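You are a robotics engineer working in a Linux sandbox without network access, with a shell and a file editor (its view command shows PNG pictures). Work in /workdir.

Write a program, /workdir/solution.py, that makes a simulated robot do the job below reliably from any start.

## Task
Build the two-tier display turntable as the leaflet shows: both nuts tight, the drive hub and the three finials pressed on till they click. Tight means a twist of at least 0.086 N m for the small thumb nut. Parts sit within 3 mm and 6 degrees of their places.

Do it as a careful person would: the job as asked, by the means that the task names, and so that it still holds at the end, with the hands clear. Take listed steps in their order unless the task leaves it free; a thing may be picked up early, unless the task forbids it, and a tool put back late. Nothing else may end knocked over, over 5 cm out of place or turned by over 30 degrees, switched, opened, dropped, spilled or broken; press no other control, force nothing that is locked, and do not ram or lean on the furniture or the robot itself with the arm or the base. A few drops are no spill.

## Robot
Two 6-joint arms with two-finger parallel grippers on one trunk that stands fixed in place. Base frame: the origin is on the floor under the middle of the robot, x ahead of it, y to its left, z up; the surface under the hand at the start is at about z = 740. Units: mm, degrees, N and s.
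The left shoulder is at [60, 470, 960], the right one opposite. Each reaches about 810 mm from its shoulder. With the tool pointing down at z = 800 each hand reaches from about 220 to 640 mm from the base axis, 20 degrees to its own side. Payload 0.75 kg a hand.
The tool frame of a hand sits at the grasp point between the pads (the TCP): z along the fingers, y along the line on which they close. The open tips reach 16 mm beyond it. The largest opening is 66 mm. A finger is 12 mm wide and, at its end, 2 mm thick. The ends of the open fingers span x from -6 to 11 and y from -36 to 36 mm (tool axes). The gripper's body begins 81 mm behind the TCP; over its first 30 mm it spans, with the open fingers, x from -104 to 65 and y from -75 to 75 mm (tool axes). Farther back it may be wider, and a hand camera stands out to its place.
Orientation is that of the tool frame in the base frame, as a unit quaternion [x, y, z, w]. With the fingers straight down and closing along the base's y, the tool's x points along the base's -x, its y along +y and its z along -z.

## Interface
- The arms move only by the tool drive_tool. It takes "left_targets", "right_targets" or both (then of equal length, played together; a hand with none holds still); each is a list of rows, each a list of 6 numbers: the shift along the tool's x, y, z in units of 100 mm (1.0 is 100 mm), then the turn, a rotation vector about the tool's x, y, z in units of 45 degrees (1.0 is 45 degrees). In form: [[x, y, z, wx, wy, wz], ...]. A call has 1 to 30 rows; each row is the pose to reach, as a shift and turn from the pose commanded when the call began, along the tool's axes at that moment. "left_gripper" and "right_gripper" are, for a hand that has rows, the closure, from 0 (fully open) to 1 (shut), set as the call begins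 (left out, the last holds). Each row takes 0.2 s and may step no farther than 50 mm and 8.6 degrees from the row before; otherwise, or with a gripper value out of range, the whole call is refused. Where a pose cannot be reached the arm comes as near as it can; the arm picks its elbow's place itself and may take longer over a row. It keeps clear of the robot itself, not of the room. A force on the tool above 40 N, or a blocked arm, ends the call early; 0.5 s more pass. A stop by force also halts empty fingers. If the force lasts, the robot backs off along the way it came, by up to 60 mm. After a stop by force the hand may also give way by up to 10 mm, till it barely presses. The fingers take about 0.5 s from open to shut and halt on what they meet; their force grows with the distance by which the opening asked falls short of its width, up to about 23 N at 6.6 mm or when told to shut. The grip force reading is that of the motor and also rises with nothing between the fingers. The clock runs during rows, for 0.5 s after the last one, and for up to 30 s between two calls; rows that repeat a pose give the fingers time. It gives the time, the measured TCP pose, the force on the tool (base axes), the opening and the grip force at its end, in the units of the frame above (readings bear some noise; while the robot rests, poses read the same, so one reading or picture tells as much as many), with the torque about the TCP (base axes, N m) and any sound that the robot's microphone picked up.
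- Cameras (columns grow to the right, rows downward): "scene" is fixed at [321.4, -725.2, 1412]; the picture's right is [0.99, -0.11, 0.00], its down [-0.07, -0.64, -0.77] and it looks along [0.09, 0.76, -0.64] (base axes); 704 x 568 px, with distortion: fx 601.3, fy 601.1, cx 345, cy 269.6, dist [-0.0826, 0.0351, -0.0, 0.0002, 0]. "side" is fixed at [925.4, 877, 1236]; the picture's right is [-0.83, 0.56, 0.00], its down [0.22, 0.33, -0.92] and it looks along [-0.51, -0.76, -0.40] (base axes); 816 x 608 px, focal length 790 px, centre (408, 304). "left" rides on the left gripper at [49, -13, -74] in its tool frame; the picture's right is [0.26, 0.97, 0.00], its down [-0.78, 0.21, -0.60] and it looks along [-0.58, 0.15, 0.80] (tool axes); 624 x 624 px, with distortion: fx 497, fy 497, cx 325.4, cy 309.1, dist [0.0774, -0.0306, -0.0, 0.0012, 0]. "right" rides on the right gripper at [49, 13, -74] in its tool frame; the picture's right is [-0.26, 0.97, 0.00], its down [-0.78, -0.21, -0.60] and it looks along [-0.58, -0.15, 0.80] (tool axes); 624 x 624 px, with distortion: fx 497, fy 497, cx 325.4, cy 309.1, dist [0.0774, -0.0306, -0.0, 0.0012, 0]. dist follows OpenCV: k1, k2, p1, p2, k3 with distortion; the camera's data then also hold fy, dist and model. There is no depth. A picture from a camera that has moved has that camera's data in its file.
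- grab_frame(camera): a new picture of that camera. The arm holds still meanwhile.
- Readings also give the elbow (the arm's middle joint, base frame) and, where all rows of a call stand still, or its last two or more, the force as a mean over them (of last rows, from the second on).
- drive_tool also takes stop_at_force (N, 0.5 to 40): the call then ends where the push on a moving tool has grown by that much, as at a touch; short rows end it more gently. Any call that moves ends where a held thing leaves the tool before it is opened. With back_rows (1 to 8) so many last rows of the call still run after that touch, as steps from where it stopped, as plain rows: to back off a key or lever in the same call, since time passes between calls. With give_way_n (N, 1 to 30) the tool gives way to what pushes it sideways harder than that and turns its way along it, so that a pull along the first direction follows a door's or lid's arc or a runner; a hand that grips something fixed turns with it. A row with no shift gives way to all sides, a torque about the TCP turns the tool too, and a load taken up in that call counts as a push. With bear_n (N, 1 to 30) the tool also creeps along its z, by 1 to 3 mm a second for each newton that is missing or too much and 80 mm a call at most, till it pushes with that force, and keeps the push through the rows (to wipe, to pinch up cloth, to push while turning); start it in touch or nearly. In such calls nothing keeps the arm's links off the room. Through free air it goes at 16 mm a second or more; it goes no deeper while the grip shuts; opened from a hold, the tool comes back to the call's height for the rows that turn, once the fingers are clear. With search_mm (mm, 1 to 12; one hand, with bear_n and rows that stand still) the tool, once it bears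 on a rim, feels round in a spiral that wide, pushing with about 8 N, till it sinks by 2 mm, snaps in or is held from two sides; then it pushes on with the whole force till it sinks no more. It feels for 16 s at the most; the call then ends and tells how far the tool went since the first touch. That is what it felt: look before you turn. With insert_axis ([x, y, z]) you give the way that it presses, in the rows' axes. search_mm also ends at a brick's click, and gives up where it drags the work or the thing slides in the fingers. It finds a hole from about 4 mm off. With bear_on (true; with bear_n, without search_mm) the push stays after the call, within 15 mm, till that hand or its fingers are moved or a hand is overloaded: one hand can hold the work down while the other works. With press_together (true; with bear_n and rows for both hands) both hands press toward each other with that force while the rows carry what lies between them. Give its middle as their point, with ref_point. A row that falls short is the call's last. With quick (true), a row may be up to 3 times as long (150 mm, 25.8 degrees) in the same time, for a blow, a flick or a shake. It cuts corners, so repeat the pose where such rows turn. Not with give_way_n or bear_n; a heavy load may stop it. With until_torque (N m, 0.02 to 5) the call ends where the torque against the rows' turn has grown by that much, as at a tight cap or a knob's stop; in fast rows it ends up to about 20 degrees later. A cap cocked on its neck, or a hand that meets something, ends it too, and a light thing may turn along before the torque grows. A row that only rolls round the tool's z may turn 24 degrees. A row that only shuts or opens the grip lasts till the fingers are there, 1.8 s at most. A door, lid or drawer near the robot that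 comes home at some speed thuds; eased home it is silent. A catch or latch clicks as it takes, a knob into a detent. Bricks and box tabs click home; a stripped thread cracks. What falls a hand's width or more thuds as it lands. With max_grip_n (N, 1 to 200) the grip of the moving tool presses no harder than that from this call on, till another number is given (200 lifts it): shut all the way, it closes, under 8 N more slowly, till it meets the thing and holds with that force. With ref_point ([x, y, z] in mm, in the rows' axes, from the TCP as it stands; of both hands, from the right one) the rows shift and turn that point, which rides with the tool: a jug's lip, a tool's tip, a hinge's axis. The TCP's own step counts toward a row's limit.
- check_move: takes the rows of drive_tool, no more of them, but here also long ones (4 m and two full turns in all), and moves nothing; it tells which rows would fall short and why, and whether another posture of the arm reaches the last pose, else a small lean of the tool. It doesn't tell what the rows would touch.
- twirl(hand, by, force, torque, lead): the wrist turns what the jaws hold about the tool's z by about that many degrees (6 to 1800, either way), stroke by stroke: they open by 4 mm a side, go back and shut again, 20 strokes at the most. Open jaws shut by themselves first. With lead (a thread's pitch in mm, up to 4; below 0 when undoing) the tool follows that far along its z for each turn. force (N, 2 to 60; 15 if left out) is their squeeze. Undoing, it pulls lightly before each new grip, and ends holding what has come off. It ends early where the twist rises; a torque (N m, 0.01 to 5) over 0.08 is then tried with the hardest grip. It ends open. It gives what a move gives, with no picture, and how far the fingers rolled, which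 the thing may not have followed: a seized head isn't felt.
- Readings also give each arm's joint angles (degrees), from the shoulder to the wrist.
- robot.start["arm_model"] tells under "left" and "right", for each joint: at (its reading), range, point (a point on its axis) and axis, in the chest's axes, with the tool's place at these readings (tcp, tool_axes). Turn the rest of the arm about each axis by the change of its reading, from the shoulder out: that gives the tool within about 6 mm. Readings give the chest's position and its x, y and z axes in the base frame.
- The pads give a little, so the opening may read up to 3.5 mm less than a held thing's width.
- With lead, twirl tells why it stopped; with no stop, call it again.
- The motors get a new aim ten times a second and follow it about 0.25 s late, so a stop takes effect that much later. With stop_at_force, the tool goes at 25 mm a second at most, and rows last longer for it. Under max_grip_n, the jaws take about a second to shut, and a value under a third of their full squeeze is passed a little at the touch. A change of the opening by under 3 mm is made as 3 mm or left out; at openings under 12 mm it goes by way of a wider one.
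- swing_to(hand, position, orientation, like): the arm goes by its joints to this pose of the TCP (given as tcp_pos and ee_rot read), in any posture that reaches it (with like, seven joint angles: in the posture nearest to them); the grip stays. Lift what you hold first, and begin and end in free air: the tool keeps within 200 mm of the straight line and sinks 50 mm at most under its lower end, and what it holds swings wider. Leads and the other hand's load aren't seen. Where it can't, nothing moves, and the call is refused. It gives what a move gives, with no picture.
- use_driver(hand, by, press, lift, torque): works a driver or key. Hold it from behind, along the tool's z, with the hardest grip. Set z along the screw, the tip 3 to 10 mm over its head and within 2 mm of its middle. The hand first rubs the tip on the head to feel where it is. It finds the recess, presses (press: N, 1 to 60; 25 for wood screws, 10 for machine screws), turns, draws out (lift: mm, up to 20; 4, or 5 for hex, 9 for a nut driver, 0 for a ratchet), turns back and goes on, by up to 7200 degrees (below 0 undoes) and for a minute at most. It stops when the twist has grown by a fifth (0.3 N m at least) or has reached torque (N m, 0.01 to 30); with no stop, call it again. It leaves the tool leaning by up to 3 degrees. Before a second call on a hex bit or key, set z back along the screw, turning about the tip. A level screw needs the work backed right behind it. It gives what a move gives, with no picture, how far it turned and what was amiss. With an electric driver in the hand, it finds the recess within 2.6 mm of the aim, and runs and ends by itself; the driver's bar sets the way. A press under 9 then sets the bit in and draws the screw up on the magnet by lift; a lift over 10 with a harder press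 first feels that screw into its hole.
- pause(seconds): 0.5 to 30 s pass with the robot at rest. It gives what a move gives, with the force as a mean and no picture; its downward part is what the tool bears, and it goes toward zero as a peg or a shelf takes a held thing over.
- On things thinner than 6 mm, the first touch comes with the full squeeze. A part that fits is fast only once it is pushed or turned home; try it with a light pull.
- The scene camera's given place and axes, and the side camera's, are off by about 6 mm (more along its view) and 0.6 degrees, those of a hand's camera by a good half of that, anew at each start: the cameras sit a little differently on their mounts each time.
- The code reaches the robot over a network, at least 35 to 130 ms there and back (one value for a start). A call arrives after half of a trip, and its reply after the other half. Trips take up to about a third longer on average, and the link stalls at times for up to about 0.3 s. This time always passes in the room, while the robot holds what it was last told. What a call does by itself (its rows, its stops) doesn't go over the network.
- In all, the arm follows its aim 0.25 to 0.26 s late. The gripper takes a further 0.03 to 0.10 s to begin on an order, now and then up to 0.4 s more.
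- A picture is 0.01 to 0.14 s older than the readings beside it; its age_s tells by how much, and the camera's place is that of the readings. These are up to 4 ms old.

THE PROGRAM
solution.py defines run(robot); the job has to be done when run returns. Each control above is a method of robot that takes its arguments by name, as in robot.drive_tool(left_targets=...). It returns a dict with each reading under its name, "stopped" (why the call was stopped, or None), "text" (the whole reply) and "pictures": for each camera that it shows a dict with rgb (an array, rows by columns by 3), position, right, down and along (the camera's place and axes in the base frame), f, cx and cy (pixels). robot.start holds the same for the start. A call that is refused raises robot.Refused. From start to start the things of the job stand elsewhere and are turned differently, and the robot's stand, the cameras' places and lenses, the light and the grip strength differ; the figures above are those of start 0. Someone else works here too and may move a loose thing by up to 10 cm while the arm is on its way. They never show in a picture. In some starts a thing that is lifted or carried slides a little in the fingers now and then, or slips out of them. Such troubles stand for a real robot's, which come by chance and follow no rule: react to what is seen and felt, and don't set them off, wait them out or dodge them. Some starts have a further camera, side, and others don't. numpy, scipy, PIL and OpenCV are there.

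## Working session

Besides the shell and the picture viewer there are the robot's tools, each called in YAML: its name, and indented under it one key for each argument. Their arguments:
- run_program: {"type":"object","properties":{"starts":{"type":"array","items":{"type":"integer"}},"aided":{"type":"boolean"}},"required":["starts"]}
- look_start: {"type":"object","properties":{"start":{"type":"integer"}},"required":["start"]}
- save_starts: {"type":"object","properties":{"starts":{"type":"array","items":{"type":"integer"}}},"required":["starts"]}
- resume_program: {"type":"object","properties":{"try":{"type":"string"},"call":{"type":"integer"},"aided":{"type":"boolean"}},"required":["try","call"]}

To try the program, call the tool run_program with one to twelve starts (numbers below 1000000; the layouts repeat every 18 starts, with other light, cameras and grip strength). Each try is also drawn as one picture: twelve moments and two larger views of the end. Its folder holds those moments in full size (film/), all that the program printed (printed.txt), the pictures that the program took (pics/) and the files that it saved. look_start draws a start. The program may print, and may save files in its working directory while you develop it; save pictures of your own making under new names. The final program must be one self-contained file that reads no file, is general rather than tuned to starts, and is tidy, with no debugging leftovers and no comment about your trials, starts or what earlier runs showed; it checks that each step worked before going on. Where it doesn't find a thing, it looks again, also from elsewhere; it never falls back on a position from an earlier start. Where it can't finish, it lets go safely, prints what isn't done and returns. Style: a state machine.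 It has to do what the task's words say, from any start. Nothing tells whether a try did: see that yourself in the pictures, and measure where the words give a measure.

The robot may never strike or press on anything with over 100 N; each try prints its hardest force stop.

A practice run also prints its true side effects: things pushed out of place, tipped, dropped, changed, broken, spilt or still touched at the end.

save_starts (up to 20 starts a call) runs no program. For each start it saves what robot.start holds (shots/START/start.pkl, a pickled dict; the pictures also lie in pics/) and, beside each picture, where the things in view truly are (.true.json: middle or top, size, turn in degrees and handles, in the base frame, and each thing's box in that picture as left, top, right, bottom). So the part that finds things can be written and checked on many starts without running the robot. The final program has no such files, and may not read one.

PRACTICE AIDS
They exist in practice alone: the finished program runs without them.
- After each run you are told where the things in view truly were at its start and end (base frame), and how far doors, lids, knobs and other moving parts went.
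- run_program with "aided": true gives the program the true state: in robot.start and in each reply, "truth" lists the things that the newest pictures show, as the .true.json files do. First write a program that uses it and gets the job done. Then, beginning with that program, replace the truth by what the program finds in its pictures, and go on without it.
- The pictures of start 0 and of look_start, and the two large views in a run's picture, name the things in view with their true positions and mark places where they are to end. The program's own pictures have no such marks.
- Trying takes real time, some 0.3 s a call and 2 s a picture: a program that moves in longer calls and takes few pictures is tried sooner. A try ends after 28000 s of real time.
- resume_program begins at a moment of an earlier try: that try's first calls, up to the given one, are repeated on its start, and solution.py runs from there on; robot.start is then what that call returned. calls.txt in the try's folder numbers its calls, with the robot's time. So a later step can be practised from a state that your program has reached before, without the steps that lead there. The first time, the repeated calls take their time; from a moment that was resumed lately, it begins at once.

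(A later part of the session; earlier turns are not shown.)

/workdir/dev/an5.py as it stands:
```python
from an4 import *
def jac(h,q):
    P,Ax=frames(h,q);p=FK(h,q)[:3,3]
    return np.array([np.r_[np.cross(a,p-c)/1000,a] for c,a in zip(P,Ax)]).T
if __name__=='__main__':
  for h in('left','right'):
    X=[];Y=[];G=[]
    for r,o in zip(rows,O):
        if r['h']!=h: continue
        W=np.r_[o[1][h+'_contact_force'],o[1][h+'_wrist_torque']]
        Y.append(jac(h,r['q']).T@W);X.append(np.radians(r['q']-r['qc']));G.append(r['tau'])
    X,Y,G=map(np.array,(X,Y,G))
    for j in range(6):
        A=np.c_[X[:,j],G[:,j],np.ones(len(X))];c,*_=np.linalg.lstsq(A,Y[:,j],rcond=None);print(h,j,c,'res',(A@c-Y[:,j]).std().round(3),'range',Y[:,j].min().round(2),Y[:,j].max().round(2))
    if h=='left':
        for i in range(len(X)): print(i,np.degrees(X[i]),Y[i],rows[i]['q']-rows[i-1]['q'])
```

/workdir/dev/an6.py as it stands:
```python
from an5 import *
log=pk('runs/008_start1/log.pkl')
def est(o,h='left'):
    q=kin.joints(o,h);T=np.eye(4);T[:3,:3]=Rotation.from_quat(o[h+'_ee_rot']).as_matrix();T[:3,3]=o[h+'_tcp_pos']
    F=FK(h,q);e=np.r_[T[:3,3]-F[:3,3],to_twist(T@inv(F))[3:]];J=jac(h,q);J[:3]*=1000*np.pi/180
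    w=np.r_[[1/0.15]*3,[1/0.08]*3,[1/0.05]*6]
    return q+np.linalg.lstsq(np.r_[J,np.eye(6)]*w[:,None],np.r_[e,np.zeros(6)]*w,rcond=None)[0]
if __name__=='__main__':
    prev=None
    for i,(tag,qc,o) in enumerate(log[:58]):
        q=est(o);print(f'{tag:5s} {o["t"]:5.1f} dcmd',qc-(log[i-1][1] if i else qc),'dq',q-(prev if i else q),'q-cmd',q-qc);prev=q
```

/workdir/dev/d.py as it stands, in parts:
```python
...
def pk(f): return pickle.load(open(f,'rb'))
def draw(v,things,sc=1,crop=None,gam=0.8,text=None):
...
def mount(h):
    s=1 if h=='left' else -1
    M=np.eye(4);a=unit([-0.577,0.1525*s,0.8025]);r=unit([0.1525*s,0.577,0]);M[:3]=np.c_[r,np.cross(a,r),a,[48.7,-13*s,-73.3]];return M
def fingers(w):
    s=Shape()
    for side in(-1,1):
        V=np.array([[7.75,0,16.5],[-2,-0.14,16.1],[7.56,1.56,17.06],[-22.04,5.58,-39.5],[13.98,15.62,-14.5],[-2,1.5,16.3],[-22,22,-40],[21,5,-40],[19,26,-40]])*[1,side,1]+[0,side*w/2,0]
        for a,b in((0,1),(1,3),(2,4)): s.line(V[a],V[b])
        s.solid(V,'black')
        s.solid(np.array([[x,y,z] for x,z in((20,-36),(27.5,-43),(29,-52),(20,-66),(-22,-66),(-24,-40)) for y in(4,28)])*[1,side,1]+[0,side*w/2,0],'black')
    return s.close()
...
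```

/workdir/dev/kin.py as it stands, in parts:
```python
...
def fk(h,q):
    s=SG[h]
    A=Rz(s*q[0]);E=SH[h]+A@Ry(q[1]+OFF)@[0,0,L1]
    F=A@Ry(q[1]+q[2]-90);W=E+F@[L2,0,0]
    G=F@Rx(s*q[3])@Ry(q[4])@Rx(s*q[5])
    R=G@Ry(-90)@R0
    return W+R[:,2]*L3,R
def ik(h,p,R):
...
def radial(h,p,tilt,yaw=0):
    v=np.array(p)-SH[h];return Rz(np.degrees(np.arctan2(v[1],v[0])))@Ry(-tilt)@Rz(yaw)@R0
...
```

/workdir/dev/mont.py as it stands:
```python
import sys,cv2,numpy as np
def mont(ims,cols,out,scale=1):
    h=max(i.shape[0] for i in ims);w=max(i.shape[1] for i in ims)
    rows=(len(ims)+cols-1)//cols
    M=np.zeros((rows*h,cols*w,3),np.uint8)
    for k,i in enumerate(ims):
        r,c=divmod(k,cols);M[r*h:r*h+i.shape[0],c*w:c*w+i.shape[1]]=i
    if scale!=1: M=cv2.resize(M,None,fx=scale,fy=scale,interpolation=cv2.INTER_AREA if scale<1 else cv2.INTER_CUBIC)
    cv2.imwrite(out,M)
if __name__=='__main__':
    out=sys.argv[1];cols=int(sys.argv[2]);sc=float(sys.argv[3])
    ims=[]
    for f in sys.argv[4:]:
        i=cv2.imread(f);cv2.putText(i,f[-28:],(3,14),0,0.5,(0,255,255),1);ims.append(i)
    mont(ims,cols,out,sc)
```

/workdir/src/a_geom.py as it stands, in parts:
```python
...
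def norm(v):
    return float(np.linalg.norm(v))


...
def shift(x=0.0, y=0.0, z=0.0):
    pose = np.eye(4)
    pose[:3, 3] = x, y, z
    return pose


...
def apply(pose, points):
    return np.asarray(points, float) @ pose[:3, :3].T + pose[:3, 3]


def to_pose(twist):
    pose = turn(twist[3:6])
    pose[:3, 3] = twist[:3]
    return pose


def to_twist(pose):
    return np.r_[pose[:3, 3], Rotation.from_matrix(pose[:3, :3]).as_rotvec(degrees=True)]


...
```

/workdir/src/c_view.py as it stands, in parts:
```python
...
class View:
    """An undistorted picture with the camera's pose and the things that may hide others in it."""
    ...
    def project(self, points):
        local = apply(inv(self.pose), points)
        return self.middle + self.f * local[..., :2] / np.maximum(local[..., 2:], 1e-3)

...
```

```bash
cd /workdir; python - <<'E'
import sys;sys.path.insert(0,'dev')
from an6 import *
log=pk('runs/009_start1/log.pkl')
for tag in('zero','A','B','As','Bs','Af','Bf','roll'):
    for t,qc,o in log:
        if t==tag:
            q=est(o);T=FK('left',q);C=FK('left',qc);print(f'{t:4s}',q-qc,(T[:3,3]-C[:3,3])@kin.Rz(-qc[0]),o['stopped'] or '')
E
```

```text
zero [ 0.18  0.35  0.81 -0.01  0.13  0.11] [-4.95 -1.62 -7.4 ] 
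zero [ 0.18  0.35  0.81 -0.01  0.13  0.11] [-4.95 -1.62 -7.4 ] 
zero [ 0.18  0.35  0.81 -0.01  0.13  0.11] [-4.95 -1.62 -7.4 ] 
zero [ 0.18  0.35  0.81 -0.01  0.13  0.11] [-4.95 -1.62 -7.4 ] 
zero [ 0.18  0.35  0.81 -0.01  0.13  0.11] [-4.95 -1.62 -7.4 ] 
zero [ 0.18  0.35  0.81 -0.01  0.13  0.11] [-4.95 -1.62 -7.4 ] 
zero [ 0.18  0.35  0.81 -0.01  0.13  0.11] [-4.95 -1.62 -7.4 ] 
zero [ 0.18  0.35  0.81 -0.01  0.13  0.11] [-4.95 -1.62 -7.4 ] 
zero [0.16 0.35 0.81 0.01 0.13 0.1 ] [-4.95 -1.54 -7.4 ] 
zero [0.16 0.35 0.81 0.01 0.13 0.1 ] [-4.95 -1.54 -7.4 ] 
zero [0.16 0.34 0.84 0.01 0.08 0.1 ] [-4.87 -1.54 -7.44] 
zero [0.16 0.34 0.84 0.01 0.08 0.1 ] [-4.87 -1.54 -7.44] 
A    [ 0.1   3.49 -1.22  0.22  0.63  0.2 ] [ -2.01  -1.67 -26.52] 
A    [ 0.19  3.05 -0.26  0.29 -0.24  0.29] [ -2.74  -2.75 -27.19] 
A    [ 0.18  2.96 -0.06  0.2  -0.15  0.3 ] [ -3.89  -2.38 -27.38] 
A    [ 0.02  3.23 -0.57  0.19  0.06  0.04] [ -2.65  -0.78 -27.31] 
A    [ 0.02  2.34  1.25  0.21 -0.83  0.11] [ -6.77  -0.89 -28.11] 
A    [ 0.01  2.62  0.4   0.29 -0.47 -0.  ] [ -4.42  -1.1  -26.5 ] 
A    [0.13 2.83 0.03 0.31 0.15 0.2 ] [ -5.13  -2.23 -26.5 ] 
A    [ 0.17  3.06 -0.45  0.37  0.29  0.21] [ -3.71  -2.89 -26.31] 
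B    [-0.18  1.02 -0.58 -0.    1.07 -0.28] [-2.83  1.71 -6.75] 
B    [-0.17 -0.    1.62  0.02 -0.44 -0.29] [-6.25  1.57 -8.16] 
B    [-0.42  0.61  0.51  0.    0.35 -0.57] [-4.77  3.93 -8.33] 
B    [-0.27  0.57  0.15 -0.1   0.88 -0.38] [-4.83  2.9  -6.12] 
B    [-0.22  0.22  1.12 -0.01  0.25 -0.37] [-6.61  2.07 -7.73] 
B    [-0.12  0.33  0.75  0.1   0.28 -0.19] [-5.15  0.75 -6.85] 
B    [ 0.22  0.23  1.13 -0.39 -0.04  0.22] [-5.71 -0.73 -7.93] 
B    [-0.22  0.13  1.14 -0.3   0.06 -0.28] [-5.86  3.07 -6.92] 
As   [ 0.15  3.02 -0.07 -0.07 -0.04  0.13] [ -4.31  -1.11 -27.81] 
As   [ 0.11  2.9   0.01 -0.   -0.15  0.11] [ -4.11  -0.97 -27.13] 
As   [ 0.09  2.55  0.71  0.08 -0.56  0.14] [ -5.47  -1.14 -27.39] 
As   [ 0.11  2.66  0.41  0.07 -0.32  0.11] [ -5.01  -1.25 -26.88] 
As   [ 0.04  2.9  -0.1   0.1  -0.14  0.09] [ -3.63  -0.66 -26.64] 
Bs   [-0.15  0.29  0.61  0.01  0.06 -0.28] [-3.66  1.37 -5.86] 
Bs   [-0.12  0.19  0.92  0.09 -0.04 -0.31] [-4.58  0.83 -6.46] 
Bs   [-0.3   0.16  1.13  0.08 -0.05 -0.32] [-5.54  2.6  -7.2 ] 
Bs   [-0.29  0.34  0.68  0.09  0.12 -0.29] [-4.29  2.48 -6.7 ] 
Bs   [-0.21  0.23  1.06  0.08 -0.1  -0.12] [-5.16  1.66 -7.56] 
Af   [ 0.1   2.64  0.12  0.12 -0.24  0.32] [ -3.83  -1.36 -25.21] 
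Af   [ 0.01  2.63  0.62  0.1  -0.44  0.18] [ -5.56  -0.39 -27.61] 
Af   [ 0.12  2.94  0.09  0.   -0.18  0.19] [ -4.49  -1.1  -27.88] 
Af   [-0.03  2.74  0.14  0.12 -0.23  0.1 ] [ -4.17  -0.16 -26.3 ] 
Af   [-0.09  3.   -0.45  0.38  0.2  -0.01] [ -3.31  -0.41 -25.75] 
Bf   [-0.29 -0.2   1.61 -0.   -0.03 -0.31] [-7.22  2.73 -6.17] 
Bf   [-0.29  0.08  1.62  0.02 -0.52 -0.28] [-6.09  2.62 -8.89] 
Bf   [-0.2   0.47  0.75  0.1   0.06 -0.29] [-4.64  1.52 -8.2 ] 
Bf   [-0.17  0.5   0.44 -0.46  0.47 -0.18] [-4.65  3.18 -6.95] 
Bf   [-0.29  0.36  0.71 -0.38  0.23 -0.25] [-4.87  3.98 -6.99] 
roll [-0.29  0.36  0.71 -0.38  0.23 -0.25] [-4.87  3.98 -6.99] 
roll [-0.15  0.36  0.74 -0.39  0.07 -0.27] [-4.4   2.76 -7.11] 
roll [-0.13  0.36  0.73 -0.39  0.06 -0.29] [-4.36  2.55 -7.11] 
roll [-0.13  0.36  0.73 -0.39  0.06 -0.39] [-4.36  2.55 -7.11] 
roll [-0.09  0.34  0.78 -0.31 -0.01 -0.07] [-4.3   1.88 -7.13] 
roll [-0.09  0.38  0.75 -0.31 -0.01 -0.17] [-4.22  1.94 -7.38] 
roll [-0.09  0.38  0.75 -0.31 -0.01 -0.27] [-4.22  1.94 -7.38] 
roll [-0.09  0.38  0.75 -0.31 -0.01 -0.37] [-4.22  1.94 -7.38] 
roll [-0.07  0.38  0.74 -0.31 -0.01 -0.  ] [-4.18  1.72 -7.38] 
roll [-0.07  0.38  0.74 -0.31 -0.01 -0.1 ] [-4.18  1.72 -7.38] 
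roll [-0.07  0.38  0.74 -0.31 -0.01 -0.2 ] [-4.18  1.72 -7.38] 
roll [-0.07  0.38  0.74 -0.31 -0.01 -0.3 ] [-4.18  1.72 -7.38] 
roll [-0.06  0.38  0.74 -0.29 -0.02 -0.11] [-4.17  1.57 -7.37] 
roll [-0.06  0.38  0.74 -0.29 -0.02 -0.21] [-4.17  1.57 -7.37] 
roll [-0.06  0.38  0.74 -0.29 -0.02 -0.31] [-4.17  1.57 -7.37] 
roll [-0.06  0.38  0.74 -0.29 -0.02 -0.41] [-4.17  1.57 -7.37] 
roll [-0.09  0.38  0.75 -0.2   0.   -0.28] [-4.27  1.51 -7.4 ] 
roll [-0.09  0.38  0.75 -0.2   0.   -0.38] [-4.27  1.51 -7.4 ] 
roll [-0.09  0.38  0.75 -0.2   0.   -0.48] [-4.27  1.51 -7.4 ] 
roll [-0.08  0.38  0.75 -0.19  0.   -0.29] [-4.28  1.37 -7.4 ] 
roll [-0.08  0.38  0.75 -0.19  0.   -0.39] [-4.28  1.37 -7.4 ] 
roll [-0.07  0.38  0.75 -0.18  0.   -0.17] [-4.28  1.26 -7.4 ] 
roll [-0.07  0.39  0.75 -0.18 -0.   -0.27] [-4.29  1.26 -7.49] 
roll [-0.07  0.39  0.75 -0.18 -0.   -0.37] [-4.29  1.26 -7.49] 
```

```bash
cd /workdir; cat > solution.py <<'E'
import sys; sys.path.insert(0,'/workdir/dev')
from kin import *
def run(robot):
    log=[]
    def rec(o,tag,q):
        log.append((tag,np.array(q),{k:v for k,v in o.items() if k not in('pictures',)}))
    P=np.array([470,110,860.]);R=radial('left',P,0)
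    o=robot.swing_to(hand='left',position=list(P),orientation=list(Rot.from_matrix(R).as_quat()))
    q0=ik('left',P,R);rec(o,'swing',q0);p=P;q=q0.copy()
    def go(qn,n=1,tag='go',hold=0,wig=0,**kw):
        nonlocal p,R,q
        rows=[]
        for i in range(n+hold):
            k=n+hold-1-i
            pn,Rn=fk('left',q+(qn-q)*min(1,(i+1)/n)+np.array([0,0,0,0,0,wig*(k%2)]));rows.append(list(R.T@(pn-p)/100)+list(Rot.from_matrix(R.T@Rn).as_rotvec(degrees=True)/45))
        o=robot.drive_tool(left_targets=rows,**kw);p,R,q=pn,Rn,qn;rec(o,tag,q)
    D=np.array([1,3.5,-2,1,-1.5,1.])
    for i in range(6): go(q0-D,2,'A');go(q0,2,'B',6,0.8)
    for i in range(6): go(q0-D,2,'A');go(q0,10,'Bs',2,0.8)
    for i in range(6): go(q0-D,2,'A');go(q0,3,'Bw',3,2.5)
    for i in range(16): go(q0+[0.03*i,0,0,0,0,0],1,'waist')
    for i in range(16,32): go(q0+[0.03*i,0,0,0,0,0],1,'waistw',1,0.8)
    for i in range(16): go(q0+[0.03*31,0.05*i,0,0,0,0],1,'sh')
    pickle.dump(log,open('log.pkl','wb'))
E
```

```text
(no output)
```

run_program:
  starts: [1]

```text
start 1: the program ran to its end; ended at 104 s after 85 calls; force stops 0; side effects: none; picture: runs/010_start1/film.png
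truly, at the start (base frame, mm): green gear motor middle [310.0, 14.0, 767.0], turned 179.0 degrees; roller bracket middle [357.0, 77.0, 766.0], turned 162.0 degrees; orange roller middle [365.0, -65.0, 762.0], turned 6.0 degrees; roller bracket middle [295.0, 329.0, 766.0], turned -164.0 degrees; orange roller middle [365.0, -123.0, 762.0], turned 6.0 degrees; roller bracket middle [296.0, 425.0, 766.0], turned -82.0 degrees; orange roller middle [365.0, -181.0, 762.0], turned 6.0 degrees; roller bracket middle [344.0, 252.0, 766.0], turned -143.0 degrees; orange roller middle [365.0, -239.0, 762.0], turned 6.0 degrees; black platter middle [517.0, 432.0, 767.0], turned -13.0 degrees; pillar middle [505.0, -60.0, 788.0], turned -90.0 degrees; pillar middle [505.0, -110.0, 788.0], turned -90.0 degrees; pillar middle [505.0, -160.0, 788.0], turned -90.0 degrees; white upper tier middle [595.0, -220.0, 771.0], turned -90.0 degrees; small thumb nut middle [436.0, -326.0, 755.0], turned -45.0 degrees; small thumb nut middle [543.0, -317.0, 755.0], turned -23.0 degrees
truly, at the end (base frame, mm): green gear motor middle [310.0, 14.0, 767.0], turned 179.0 degrees; roller bracket middle [357.0, 77.0, 766.0], turned 162.0 degrees; orange roller middle [365.0, -65.0, 762.0], turned 6.0 degrees; roller bracket middle [295.0, 329.0, 766.0], turned -164.0 degrees; orange roller middle [365.0, -123.0, 762.0], turned 6.0 degrees; roller bracket middle [296.0, 425.0, 766.0], turned -82.0 degrees; orange roller middle [365.0, -181.0, 762.0], turned 6.0 degrees; roller bracket middle [344.0, 252.0, 766.0], turned -143.0 degrees; orange roller middle [365.0, -239.0, 762.0], turned 6.0 degrees; black platter middle [517.0, 432.0, 767.0], turned -13.0 degrees; pillar middle [505.0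, -60.0, 788.0], turned -90.0 degrees; pillar middle [505.0, -110.0, 788.0], turned -90.0 degrees; pillar middle [505.0, -160.0, 788.0], turned -90.0 degrees; white upper tier middle [595.0, -220.0, 771.0], turned -90.0 degrees; small thumb nut middle [436.0, -326.0, 755.0], turned -45.0 degrees; small thumb nut middle [543.0, -317.0, 755.0], turned -23.0 degrees
```

```bash
cd /workdir; python - <<'E'
import sys;sys.path.insert(0,'dev')
from an6 import *
log=pk('runs/010_start1/log.pkl')
for tag in('B','Bs','Bw','waist','waistw','sh'):
    for t,qc,o in log:
        if t==tag:
            q=est(o);T=FK('left',q);C=FK('left',qc);print(f'{t:4s}',q-qc,(T[:3,3]-C[:3,3])@kin.Rz(-qc[0]),o['stopped'] or '')
E
```

```text
B    [-0.21  0.69  0.36  0.11 -0.04  0.02] [-2.81  1.67 -8.37] 
B    [-0.11  0.69  0.25  0.02  0.21  0.13] [-3.17  1.   -7.8 ] 
B    [-0.12  0.38  0.69  0.01  0.26  0.13] [-4.9   1.1  -7.09] 
B    [-0.11  0.43  0.71 -0.11 -0.06  0.1 ] [-3.94  1.37 -7.63] 
B    [-0.29  0.63  0.02 -0.01  0.57 -0.1 ] [-3.21  2.82 -6.05] 
B    [-0.14  0.43  0.66  0.01 -0.12 -0.06] [-3.52  1.31 -7.44] 
Bs   [-0.1   0.22  0.72  0.1  -0.33 -0.19] [-2.68  0.6  -5.75] 
Bs   [-0.2   0.76 -0.06 -0.21  0.37  0.01] [-2.41  2.57 -6.92] 
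Bs   [-0.16  0.51  0.44 -0.19  0.18  0.13] [-3.65  2.14 -7.06] 
Bs   [-0.16  0.65  0.3   0.04  0.22  0.15] [-3.35  1.35 -7.69] 
Bs   [-0.14  0.4   0.52 -0.19  0.1   0.31] [-3.53  1.92 -6.4 ] 
Bs   [-0.15  0.27  0.85 -0.18 -0.11  0.13] [-4.17  2.04 -6.83] 
Bw   [-0.06  0.43  0.6   0.01  0.04  0.22] [-3.78  0.5  -7.12] 
Bw   [-0.29  0.21  1.03  0.   -0.22  0.11] [-4.51  2.72 -7.17] 
Bw   [-0.25  0.43  0.37  0.11  0.28 -0.2 ] [-3.51  2.04 -5.93] 
Bw   [-0.3   0.11  1.49  0.11 -0.55 -0.19] [-5.45  2.48 -8.56] 
Bw   [-0.23  0.73  0.31 -0.22 -0.03 -0.  ] [-2.68  2.9  -8.46] 
Bw   [-0.31  0.53  0.76 -0.1  -0.21  0.11] [-3.85  3.23 -8.85] 
waist [-0.3   0.53  0.76 -0.1  -0.21  0.01] [-3.85  3.23 -8.85] 
waist [-0.33  0.53  0.76 -0.1  -0.21  0.01] [-3.85  3.51 -8.85] 
waist [-0.31  0.53  0.75 -0.1  -0.21 -0.02] [-3.83  3.32 -8.85] 
waist [-0.34  0.53  0.75 -0.1  -0.21 -0.02] [-3.83  3.61 -8.85] 
waist [-0.21  0.52  0.73 -0.1  -0.22  0.  ] [-3.69  2.3  -8.66] 
waist [-0.2   0.52  0.74 -0.1  -0.22 -0.02] [-3.71  2.19 -8.66] 
waist [-0.23  0.52  0.74 -0.1  -0.22 -0.02] [-3.71  2.47 -8.66] 
waist [-0.26  0.52  0.74 -0.1  -0.22 -0.02] [-3.71  2.75 -8.66] 
waist [-0.22  0.52  0.77 -0.1  -0.2  -0.  ] [-3.93  2.47 -8.77] 
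waist [-0.25  0.52  0.77 -0.1  -0.2  -0.  ] [-3.93  2.75 -8.77] 
waist [-0.26  0.52  0.76 -0.09 -0.2  -0.18] [-3.9   2.72 -8.77] 
waist [-0.29  0.52  0.76 -0.09 -0.2  -0.18] [-3.9   3.01 -8.77] 
waist [-0.32  0.53  0.76 -0.09 -0.2  -0.18] [-3.91  3.29 -8.85] 
waist [-0.21  0.52  0.75 -0.1  -0.21 -0.17] [-3.81  2.31 -8.76] 
waist [-0.24  0.52  0.75 -0.1  -0.21 -0.17] [-3.81  2.6  -8.76] 
waist [-0.24  0.52  0.75 -0.1  -0.21 -0.2 ] [-3.82  2.6  -8.76] 
waistw [-0.28  0.52  0.72 -0.   -0.13  0.07] [-3.92  2.7  -8.55] 
waistw [-0.31  0.52  0.72  0.   -0.13 -0.21] [-3.97  2.93 -8.56] 
waistw [-0.27  0.51  0.72  0.03 -0.13  0.02] [-3.9   2.46 -8.46] 
waistw [-0.26  0.51  0.72  0.02 -0.13  0.13] [-3.91  2.41 -8.47] 
waistw [-0.27  0.51  0.72  0.03 -0.13 -0.06] [-3.92  2.44 -8.47] 
waistw [-0.26  0.51  0.72  0.04 -0.12  0.12] [-3.94  2.32 -8.47] 
waistw [-0.24  0.51  0.72  0.01 -0.12 -0.01] [-3.95  2.25 -8.47] 
waistw [-0.27  0.51  0.73  0.02 -0.12 -0.08] [-4.    2.49 -8.47] 
waistw [-0.28  0.51  0.72  0.03 -0.12 -0.08] [-3.96  2.58 -8.47] 
waistw [-0.3   0.51  0.72  0.03 -0.12 -0.17] [-3.97  2.74 -8.47] 
waistw [-0.33  0.54  0.72  0.03 -0.14  0.21] [-3.94  3.07 -8.73] 
waistw [-0.19  0.53  0.73 -0.02 -0.12  0.19] [-4.    1.9  -8.66] 
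waistw [-0.23  0.52  0.7   0.02 -0.06 -0.09] [-4.09  2.12 -8.43] 
waistw [-0.26  0.53  0.65  0.02 -0.02  0.13] [-4.    2.42 -8.34] 
waistw [-0.27  0.51  0.69 -0.02 -0.05 -0.01] [-4.06  2.62 -8.35] 
waistw [-0.29  0.51  0.69 -0.   -0.05 -0.08] [-4.07  2.79 -8.35] 
sh   [-0.29  0.51  0.7   0.02 -0.05 -0.19] [-4.1   2.71 -8.35] 
sh   [-0.29  0.46  0.7   0.02 -0.06 -0.19] [-3.96  2.64 -7.87] 
sh   [-0.29  0.41  0.7   0.02 -0.06 -0.19] [-3.88  2.64 -7.39] 
sh   [-0.29  0.36  0.7   0.02 -0.06 -0.19] [-3.79  2.64 -6.91] 
sh   [-0.28  0.29  0.67  0.01 -0.16 -0.19] [-3.19  2.62 -6.16] 
sh   [-0.28  0.25  0.91  0.   -0.45 -0.19] [-3.27  2.64 -6.97] 
sh   [-0.28  0.24  0.91  0.   -0.47 -0.19] [-3.21  2.64 -6.94] 
sh   [-0.27  0.21  0.92  0.02 -0.46 -0.19] [-3.24  2.45 -6.67] 
sh   [-0.27  0.16  0.92  0.02 -0.46 -0.19] [-3.15  2.45 -6.19] 
sh   [-0.27  0.17  0.9   0.02 -0.46 -0.19] [-3.04  2.45 -6.15] 
sh   [-0.24  0.13  0.9   0.01 -0.47 -0.18] [-2.96  2.25 -5.76] 
sh   [-0.23  0.07  0.91  0.01 -0.46 -0.18] [-2.92  2.19 -5.29] 
sh   [-0.23  0.02  0.91  0.01 -0.46 -0.18] [-2.82  2.19 -4.81] 
sh   [-0.23  0.01  0.92  0.01 -0.55 -0.17] [-2.55  2.11 -4.72] 
sh   [-0.24  0.04  0.92  0.02 -0.54 -0.18] [-2.65  2.18 -5.06] 
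sh   [-0.22  0.07  0.91  0.02 -0.56 -0.17] [-2.62  1.99 -5.29] 
```

```bash
cd /workdir; python dev/mont.py dev/v/a.png 4 0.68 shots/{2,3,4,5,8,10,12,13,14,16,17,21}/pics/000_scene.png; python - <<'E'
import sys;sys.path.insert(0,'dev')
from d import *
for n in (0,1,2,4,8,10,13,17,21,1000):
    s=pk(f'shots/{n}/start.pkl');print(n,s['chest position'],s['pictures']['scene']['position'],list(s['pictures']),s['arm_model']['left']['point'][0],s['left_tcp_pos'],s['right_tcp_pos'])
E
```

```text
0 [-0.2, -0.2, 960.1] [ 321.4 -725.2 1412. ] ['scene', 'right', 'left', 'side'] [60.0, 470.0, -48.1] [276.2, 88.3, 1068.7] [312.7, -167.3, 1052.9]
1 [0.1, -0.0, 959.8] [ 909.6 -559.5 1403.6] ['scene', 'right', 'left', 'side'] [60.0, 470.0, -48.0] [333.3, 119.8, 984.7] [445.5, -263.6, 989.2]
2 [-0.1, 0.1, 960.2] [ 109.3  799.6 1486.9] ['scene', 'right', 'left', 'side'] [60.0, 470.0, -48.1] [261.7, 126.4, 1076.4] [325.7, -139.5, 1018.5]
4 [0.0, -0.1, 960.2] [-289.6 -297.4 1232.2] ['scene', 'right', 'left', 'side'] [60.0, 470.0, -48.0] [306.8, 177.9, 1076.2] [334.4, -115.7, 1026.6]
8 [-0.1, -0.0, 959.9] [  34.5  901.4 1567.5] ['scene', 'right', 'left', 'side'] [60.0, 470.0, -48.0] [411.8, 326.2, 1052.5] [352.2, -29.1, 958.9]
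10 [-0.2, -0.0, 959.9] [ -47.6 -429.8 1562.9] ['scene', 'right', 'left', 'side'] [60.0, 470.0, -48.0] [287.8, 37.4, 1053.2] [327.5, -349.6, 1051.9]
13 [0.0, -0.1, 960.0] [ 295.5 -580.4 1899. ] ['scene', 'right', 'left', 'side'] [60.0, 470.0, -48.1] [361.1, 211.1, 1043.7] [322.5, -146.7, 1042.0]
17 [-0.0, 0.1, 960.0] [ 399. -532. 1456.] ['scene', 'right', 'left', 'side'] [60.0, 470.0, -48.0] [421.3, 261.6, 1029.7] [284.4, -59.4, 1069.0]
21 [0.1, -0.0, 960.1] [ -89.7 -379.3 1442.1] ['scene', 'right', 'left', 'side'] [60.0, 470.0, -48.0] [274.1, 95.1, 1066.1] [427.8, -269.3, 1012.3]
1000 [-0.3, -0.1, 960.0] [  46.4 -782.7 1186.9] ['scene', 'right', 'left', 'side'] [60.0, 470.0, -48.1] [289.4, 19.8, 1035.9] [322.1, -333.2, 1043.8]
```

View /workdir/dev/v/a.png

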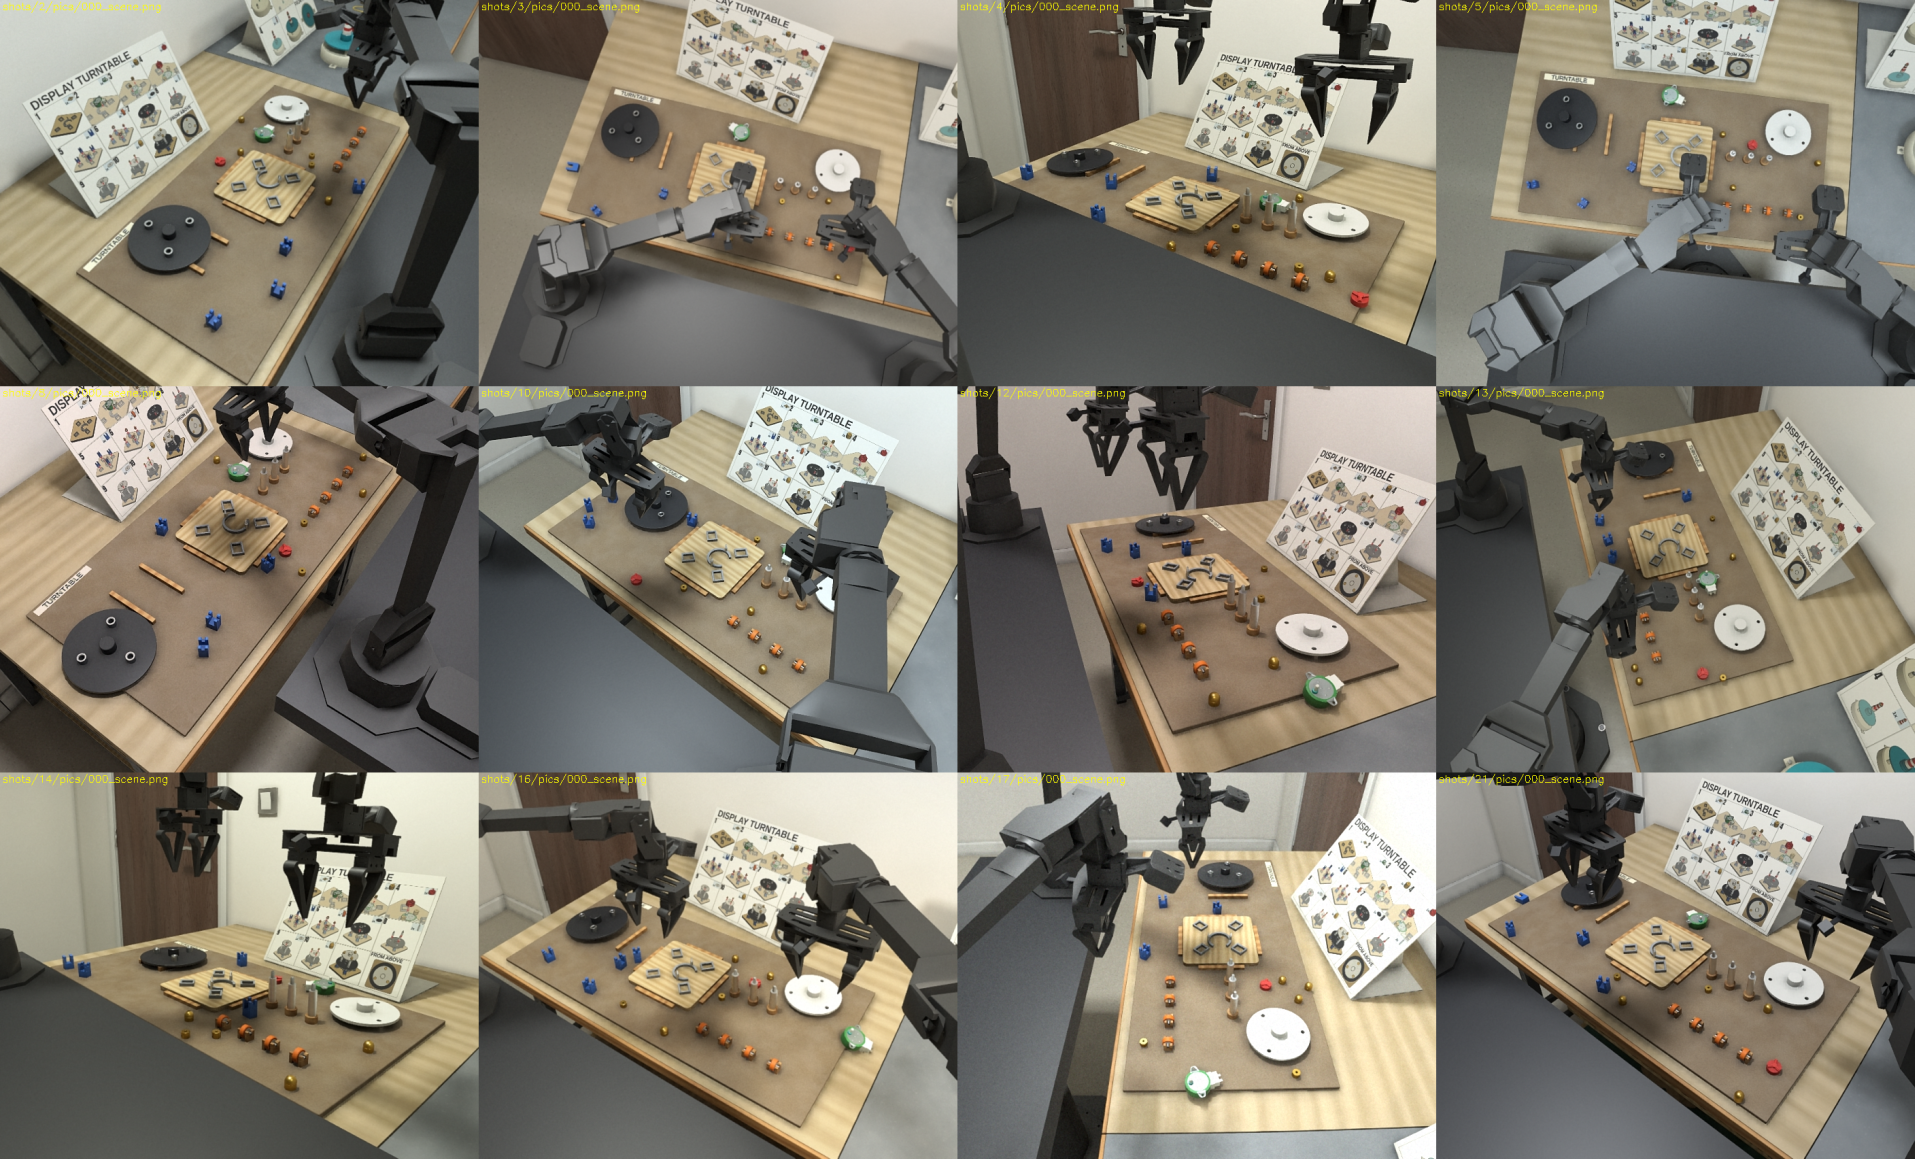

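```bash
cd /workdir; cat > src/e_chain.py <<'E'
from c_view import *  # dev

# ---------------------------------------------------------------------------
# Kinematics of the two arms
# ---------------------------------------------------------------------------

UPPER_ARM, FOREARM, WRIST_TO_TCP, UPPER_ARM_KINK = 305.94, 300.0, 199.7, 11.31
LONGEST_REACH = 601.0
JOINT_LOW = np.array([-170.0, -100.0, 4.0, -100.0, 12.0, -166.0])
JOINT_HIGH = np.array([170.0, 68.0, 170.0, 100.0, 121.0, 166.0])
TOOL_DOWN = np.diag([-1.0, 1.0, -1.0, 1.0])
FLANGE = ry(-90) @ TOOL_DOWN @ shift(z=WRIST_TO_TCP)


class Chain:
    """The six joints of one arm, from the shoulder to the wrist."""

    def __init__(self, side):
        self.sign = -1 if side == 'left' else 1
        self.shoulder = np.array([60.0, -470.0 * self.sign, 960.0])

    def frames(self, q):
        """The pose of each joint after its turn, then that of the tool."""
        waist = shift(*self.shoulder) @ rz(self.sign * q[0])
        upper = waist @ ry(q[1] + UPPER_ARM_KINK)
        fore = upper @ shift(z=UPPER_ARM) @ ry(q[2] - UPPER_ARM_KINK - 90)
        roll = fore @ shift(FOREARM) @ rx(self.sign * q[3])
        pitch = roll @ ry(q[4])
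        twist = pitch @ rx(self.sign * q[5])
        return waist, upper, fore, roll, pitch, twist, twist @ FLANGE

    def forward(self, q):
        return self.frames(q)[-1]

    def stretch(self, poses):
        """The distance from the shoulder to the wrist."""
        return np.linalg.norm(poses[..., :3, 3] - WRIST_TO_TCP * poses[..., :3, 2] - self.shoulder, axis=-1)

    def inverse(self, poses):
        """Joint angles for a tool pose, or for an array of them."""
        wrist = poses[..., :3, 3] - WRIST_TO_TCP * poses[..., :3, 2] - self.shoulder
        bearing = np.arctan2(wrist[..., 1], wrist[..., 0])
        slope = np.arctan2(np.hypot(wrist[..., 0], wrist[..., 1]), wrist[..., 2])
        d = np.clip(np.linalg.norm(wrist, axis=-1), 50, UPPER_ARM + FOREARM - 0.1)
        upper = slope - np.arccos((UPPER_ARM**2 + d**2 - FOREARM**2) / (2 * UPPER_ARM * d))
        fore = slope + np.arccos((FOREARM**2 + d**2 - UPPER_ARM**2) / (2 * FOREARM * d))
        c, s = np.cos(bearing), np.sin(bearing)
        x = np.stack([c * np.sin(fore), s * np.sin(fore), np.cos(fore)], -1)
        y = np.stack([-s, c, 0 * c], -1)
        hand = np.stack([x, y, np.cross(x, y)], -2) @ poses[..., :3, :3] @ FLANGE[:3, :3].T
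        q = np.stack([self.sign * bearing, upper, fore - upper,
                      self.sign * np.arctan2(hand[..., 1, 0], -hand[..., 2, 0]),
                      np.arccos(np.clip(hand[..., 0, 0], -1, 1)),
                      self.sign * np.arctan2(hand[..., 0, 1], hand[..., 0, 2])], -1)
        return np.degrees(q) + [0, -UPPER_ARM_KINK, UPPER_ARM_KINK, 0, 0, 0]

    def reaches(self, poses, spare=0.0):
        q = self.inverse(poses)
        within = (q >= JOINT_LOW + spare / 2) & (q <= JOINT_HIGH - spare / 2)
        return within.all(-1) & (self.stretch(poses) <= LONGEST_REACH - spare)

    def axes(self, frames):
        columns = ((2, self.sign), (1, 1), (1, 1), (0, self.sign), (1, 1), (0, self.sign))
        return np.array([f[:3, i] * sign for f, (i, sign) in zip(frames, columns)])

    def jacobian(self, q):
        """The tool's shift (mm) and turn (degrees) in base axes for each degree of each joint."""
        frames = self.frames(q)
        axes = self.axes(frames)
        levers = frames[-1][:3, 3] - np.array([f[:3, 3] for f in frames[:6]])
        return np.c_[np.radians(np.cross(axes, levers)), axes].T

    def load(self, q, payload=0.0):
        """The torque (N m) that gravity puts on each joint."""
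        frames = self.frames(q)
        axes, origins = self.axes(frames), np.array([f[:3, 3] for f in frames[:6]])
        torque = np.zeros(6)
        for mass, link, centre in ((0.8, 1, (0, 0, 214)), (0.75, 2, (180, 0, 0)), (0.8, 6, (0, 0, -115)),
                                   (payload, 6, (0, 0, 15))):
            moments = np.cross(apply(frames[link], centre) - origins, -UP * mass * 0.00981)
            torque += (moments * axes).sum(1) * (np.arange(6) <= link)
        return torque
E
cat > dev/cal1.py <<'E'
from d import *
from e_chain import *
from scipy.optimize import least_squares
CH={h:Chain(h) for h in('left','right')}
def truecam(j,h,cal=None):
    cal=cal or pk('/workdir/dev/cal1.pkl');v=View(j);q=CH[h].inverse(v.given@inv(mount(h)));T=CH[h].forward(q+cal[h][0]);v.pose=T@cal[h][1];v.blockers=[(fingers(66),T)];return v
if __name__=='__main__':
    import kin
    for h in CH:
        q=np.array([20,30,70,10,60,40.]);T=CH[h].forward(q);p,R=kin.fk(h,q);print(np.abs(T[:3,3]-p).max(),np.abs(T[:3,:3]-R).max(),CH[h].inverse(T),CH[h].load(q))
    th,O,M=pk('dev/base1.pkl')
    def model(x):
        B=shift(485,92,760)@to_pose(np.r_[x[0:3],0,0,x[3]]);out=[]
        for h,read,cmd,given,cam,sc,info in O:
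            y=x[4+(h=='right')*12:]
            q=CH[h].inverse(given@inv(mount(h)))
            e=to_twist(cam@inv(CH[h].forward(q+y[:6])@M[h]@to_pose(y[6:12]))@B);out.append(np.linalg.cholesky(np.linalg.inv(np.linalg.inv(info)+np.diag([.1,.1,.1,.02,.02,.02])**2)).T@e)
        return np.array(out)
    s=least_squares(lambda x:np.r_[model(x).ravel(),x*0.02],np.zeros(28));x=s.x;print(model(x).std(0));print(x[:4]);print(x[4:].reshape(4,6));print(np.sqrt(np.diag(np.linalg.inv(s.jac.T@s.jac))))
    cal={h:(x[4+12*i:10+12*i],M[h]@to_pose(x[10+12*i:16+12*i])) for i,h in enumerate(CH)};pickle.dump(cal,open('dev/cal1.pkl','wb'))
    for h in CH: print(h,to_twist(cal[h][1]@inv(M[h])),to_twist(cal[h][1]@inv(mount(h))))
E
python dev/cal1.py
python - <<'E'
import sys;sys.path.insert(0,'/workdir/dev')
from cal1 import *
R='/workdir/runs/006_start1/'
def crops(name,h,P,half,out,ks,sc=400):
    ims=[]
    for k in ks:
        v=truecam(pk(R+f'{name}_{k}.pkl'),h);c=v.project(np.array(P,float));r=half*v.f/np.linalg.norm(P-v.pose[:3,3])
        ims.append(cv2.resize(draw(v,[],4,(*c,r),gam=0.7),(sc,sc),interpolation=cv2.INTER_AREA))
    return ims
ims=crops('brk','left',[295,329,766],27,0,range(8))+crops('roll','right',[365,-65,760],24,0,range(8))
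mont(ims,4,'/workdir/dev/v/a.png')
E
```

```text
0.0 1.1102230246251565e-16 [20. 30. 70. 10. 60. 40.] [ 0.    8.03  3.85 -0.1   0.22 -0.  ]
0.0 1.1102230246251565e-16 [20. 30. 70. 10. 60. 40.] [ 0.    8.03  3.85 -0.1   0.22 -0.  ]
[1.1  1.09 0.82 0.51 0.4  0.34]
[ 6.61 -1.04  1.44 -0.26]
[[ 0.59  0.08  0.02 -1.98 -0.73 -0.37]
 [ 0.15  0.6  -1.35  0.32 -0.19  0.36]
 [ 0.36  0.03  0.   -0.73 -1.13 -0.68]
 [ 0.06  0.54 -2.61  0.2   0.16 -0.19]]
[ 0.26  0.29  0.36  0.05  0.04  0.04  0.06  0.01  0.04 29.7  27.1   0.48  0.43  0.02 17.62 23.91  0.02  0.08  0.1   0.03  0.08 29.33 27.91  0.75  0.69  0.05 17.55 23.5 ]
left [ 0.68 -0.32 -1.16  0.02  0.32  0.4 ] [ 1.98 -1.9  -3.3   0.1   0.4   0.15]
right [ 1.31  0.66 -2.23 -0.06  0.19 -0.24] [  4.36  -0.46 -10.24   0.01  -0.    -0.26]
```

View /workdir/dev/v/a.png

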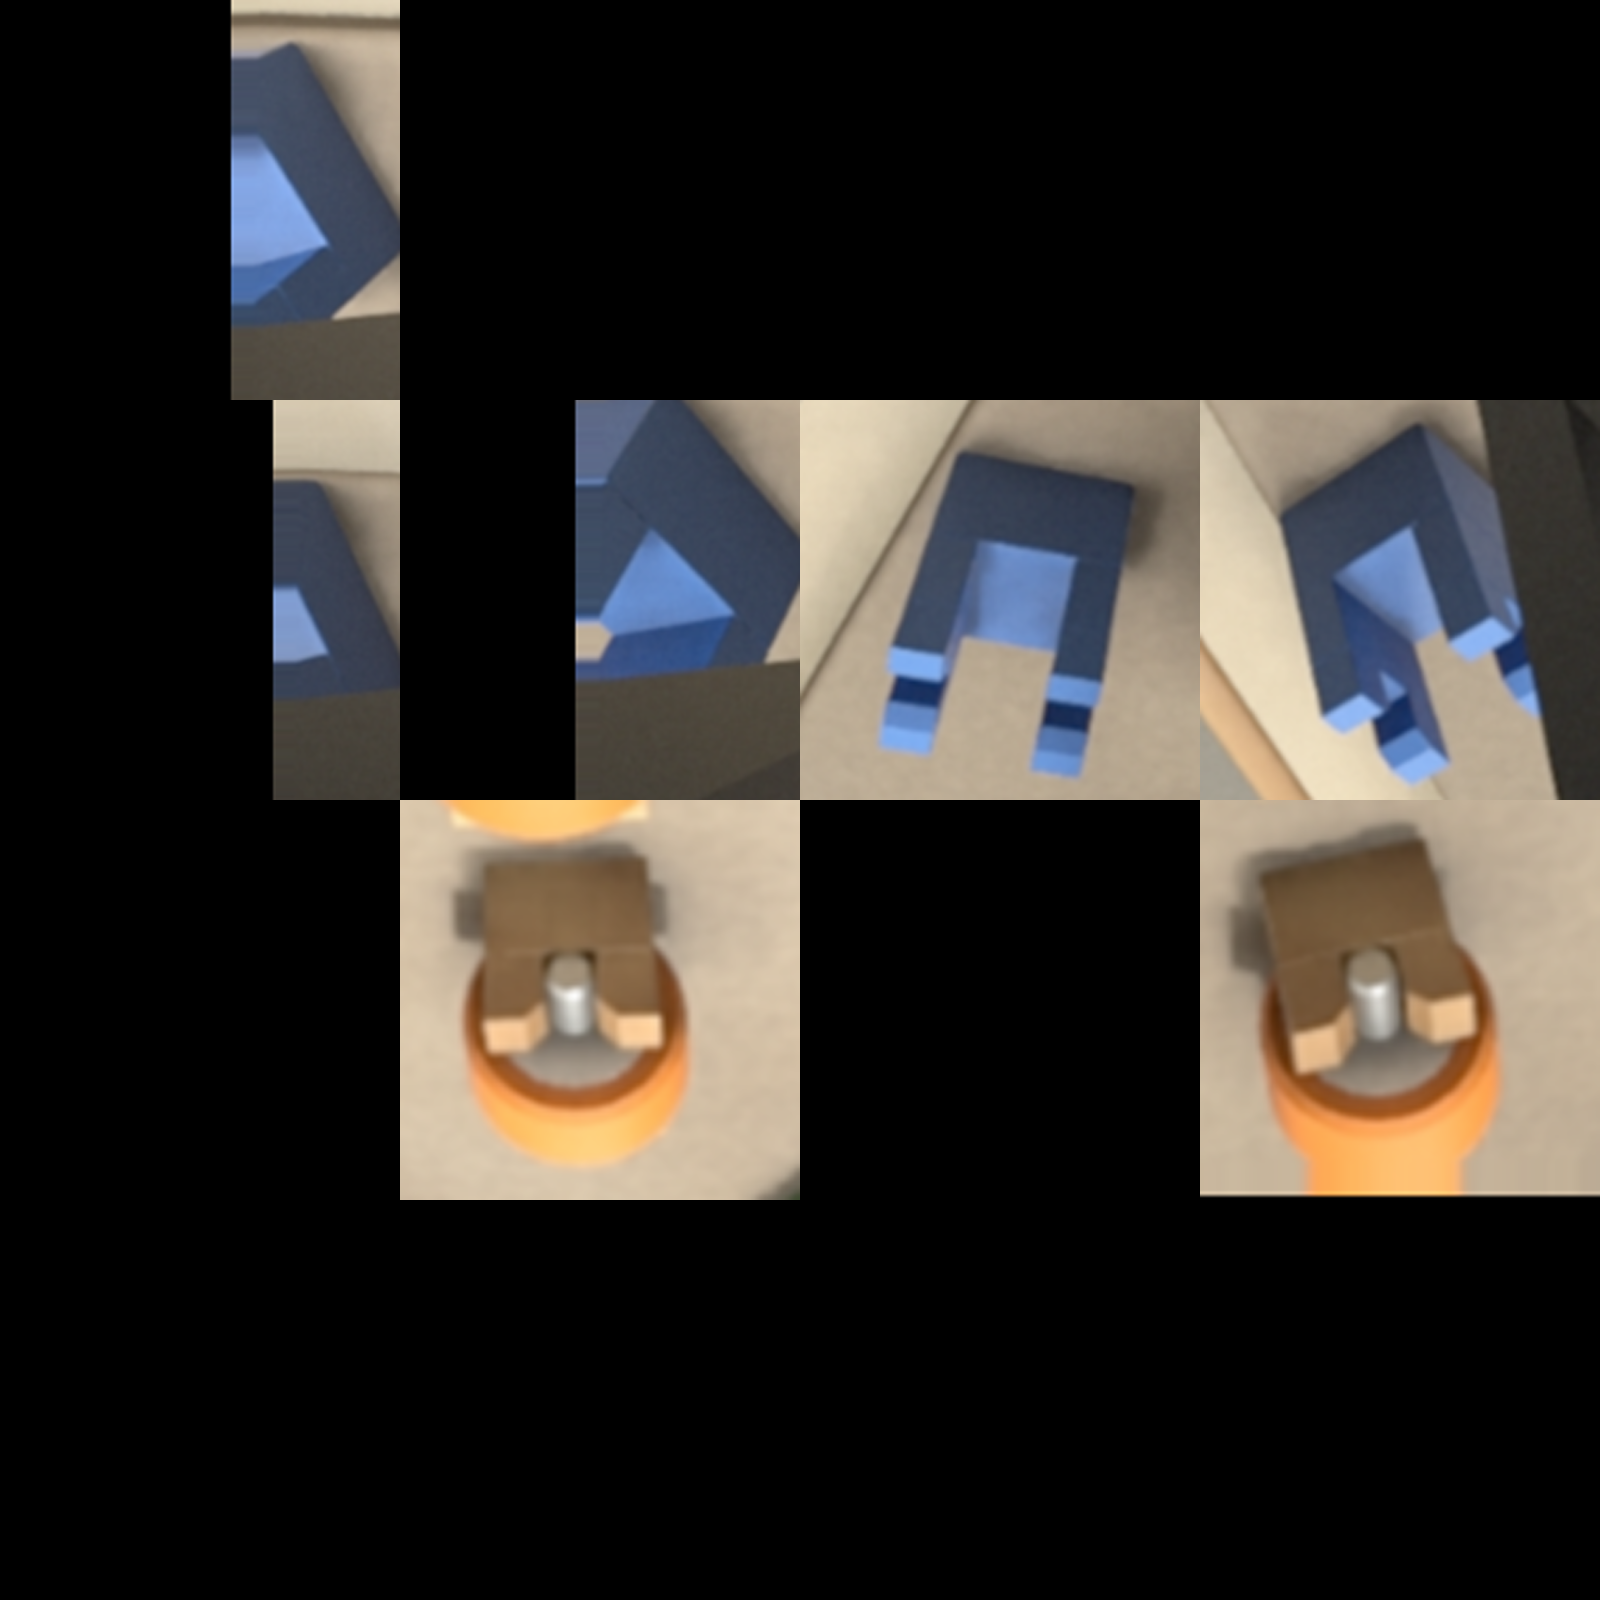

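```bash
cd /workdir; cat >> dev/cal1.py <<'E'
R6='/workdir/runs/006_start1/'
def views(name,h): return [truecam(pk(f),h) for f in sorted(glob.glob(R6+name+'_*.pkl'))]
def crop(v,P,half,things=(),sc=400,gam=0.7):
    c=v.project(np.array(P,float));r=half*v.f/np.linalg.norm(P-v.pose[:3,3])
    return cv2.resize(draw(v,list(things),sc/2/int(r),(*c,r),gam=gam),(sc,sc),interpolation=cv2.INTER_AREA)
E
grep -n "snap\|view(\|\[[0-9]*,.*7[0-9][0-9]\]" runs/006_start1/solution.py | head; python - <<'E'
import sys;sys.path.insert(0,'/workdir/dev')
from cal1 import *
ims=[crop(v,[296,425,766],27) for v in views('brk','left')]+[crop(v,[365,-181,760],24) for v in views('roll','right')]
mont(ims,4,'/workdir/dev/v/a.png')
E
```

```text
8:            p,R=view(A.h,T,d,tilt,yaw,0.25)
9:            while p[2]<zmin: d+=3;p,R=view(A.h,T,d,tilt,yaw,0.25)
16:    tour(L,'motor',[310,14,770],V,810)
17:    tour(L,'hub',[322,140,760],V,810)
18:    tour(L,'brk',[296,425,766],V,812)
19:    tour(L,'plat',[517,432,775],[(200,0,0),(200,0,60),(200,0,120),(150,30,0),(200,0,-60),(200,0,-120)],815)
21:    tour(Rr,'roll',[365,-239,762],V,800)
22:    tour(Rr,'nut',[436,-326,755],V,790)
23:    tour(Rr,'fin',[420,-245,757],V[:5],800)
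24:    tour(Rr,'pil',[505,-160,790],[(130,0,0),(130,10,60),(130,30,0),(130,10,-60)],860)
```

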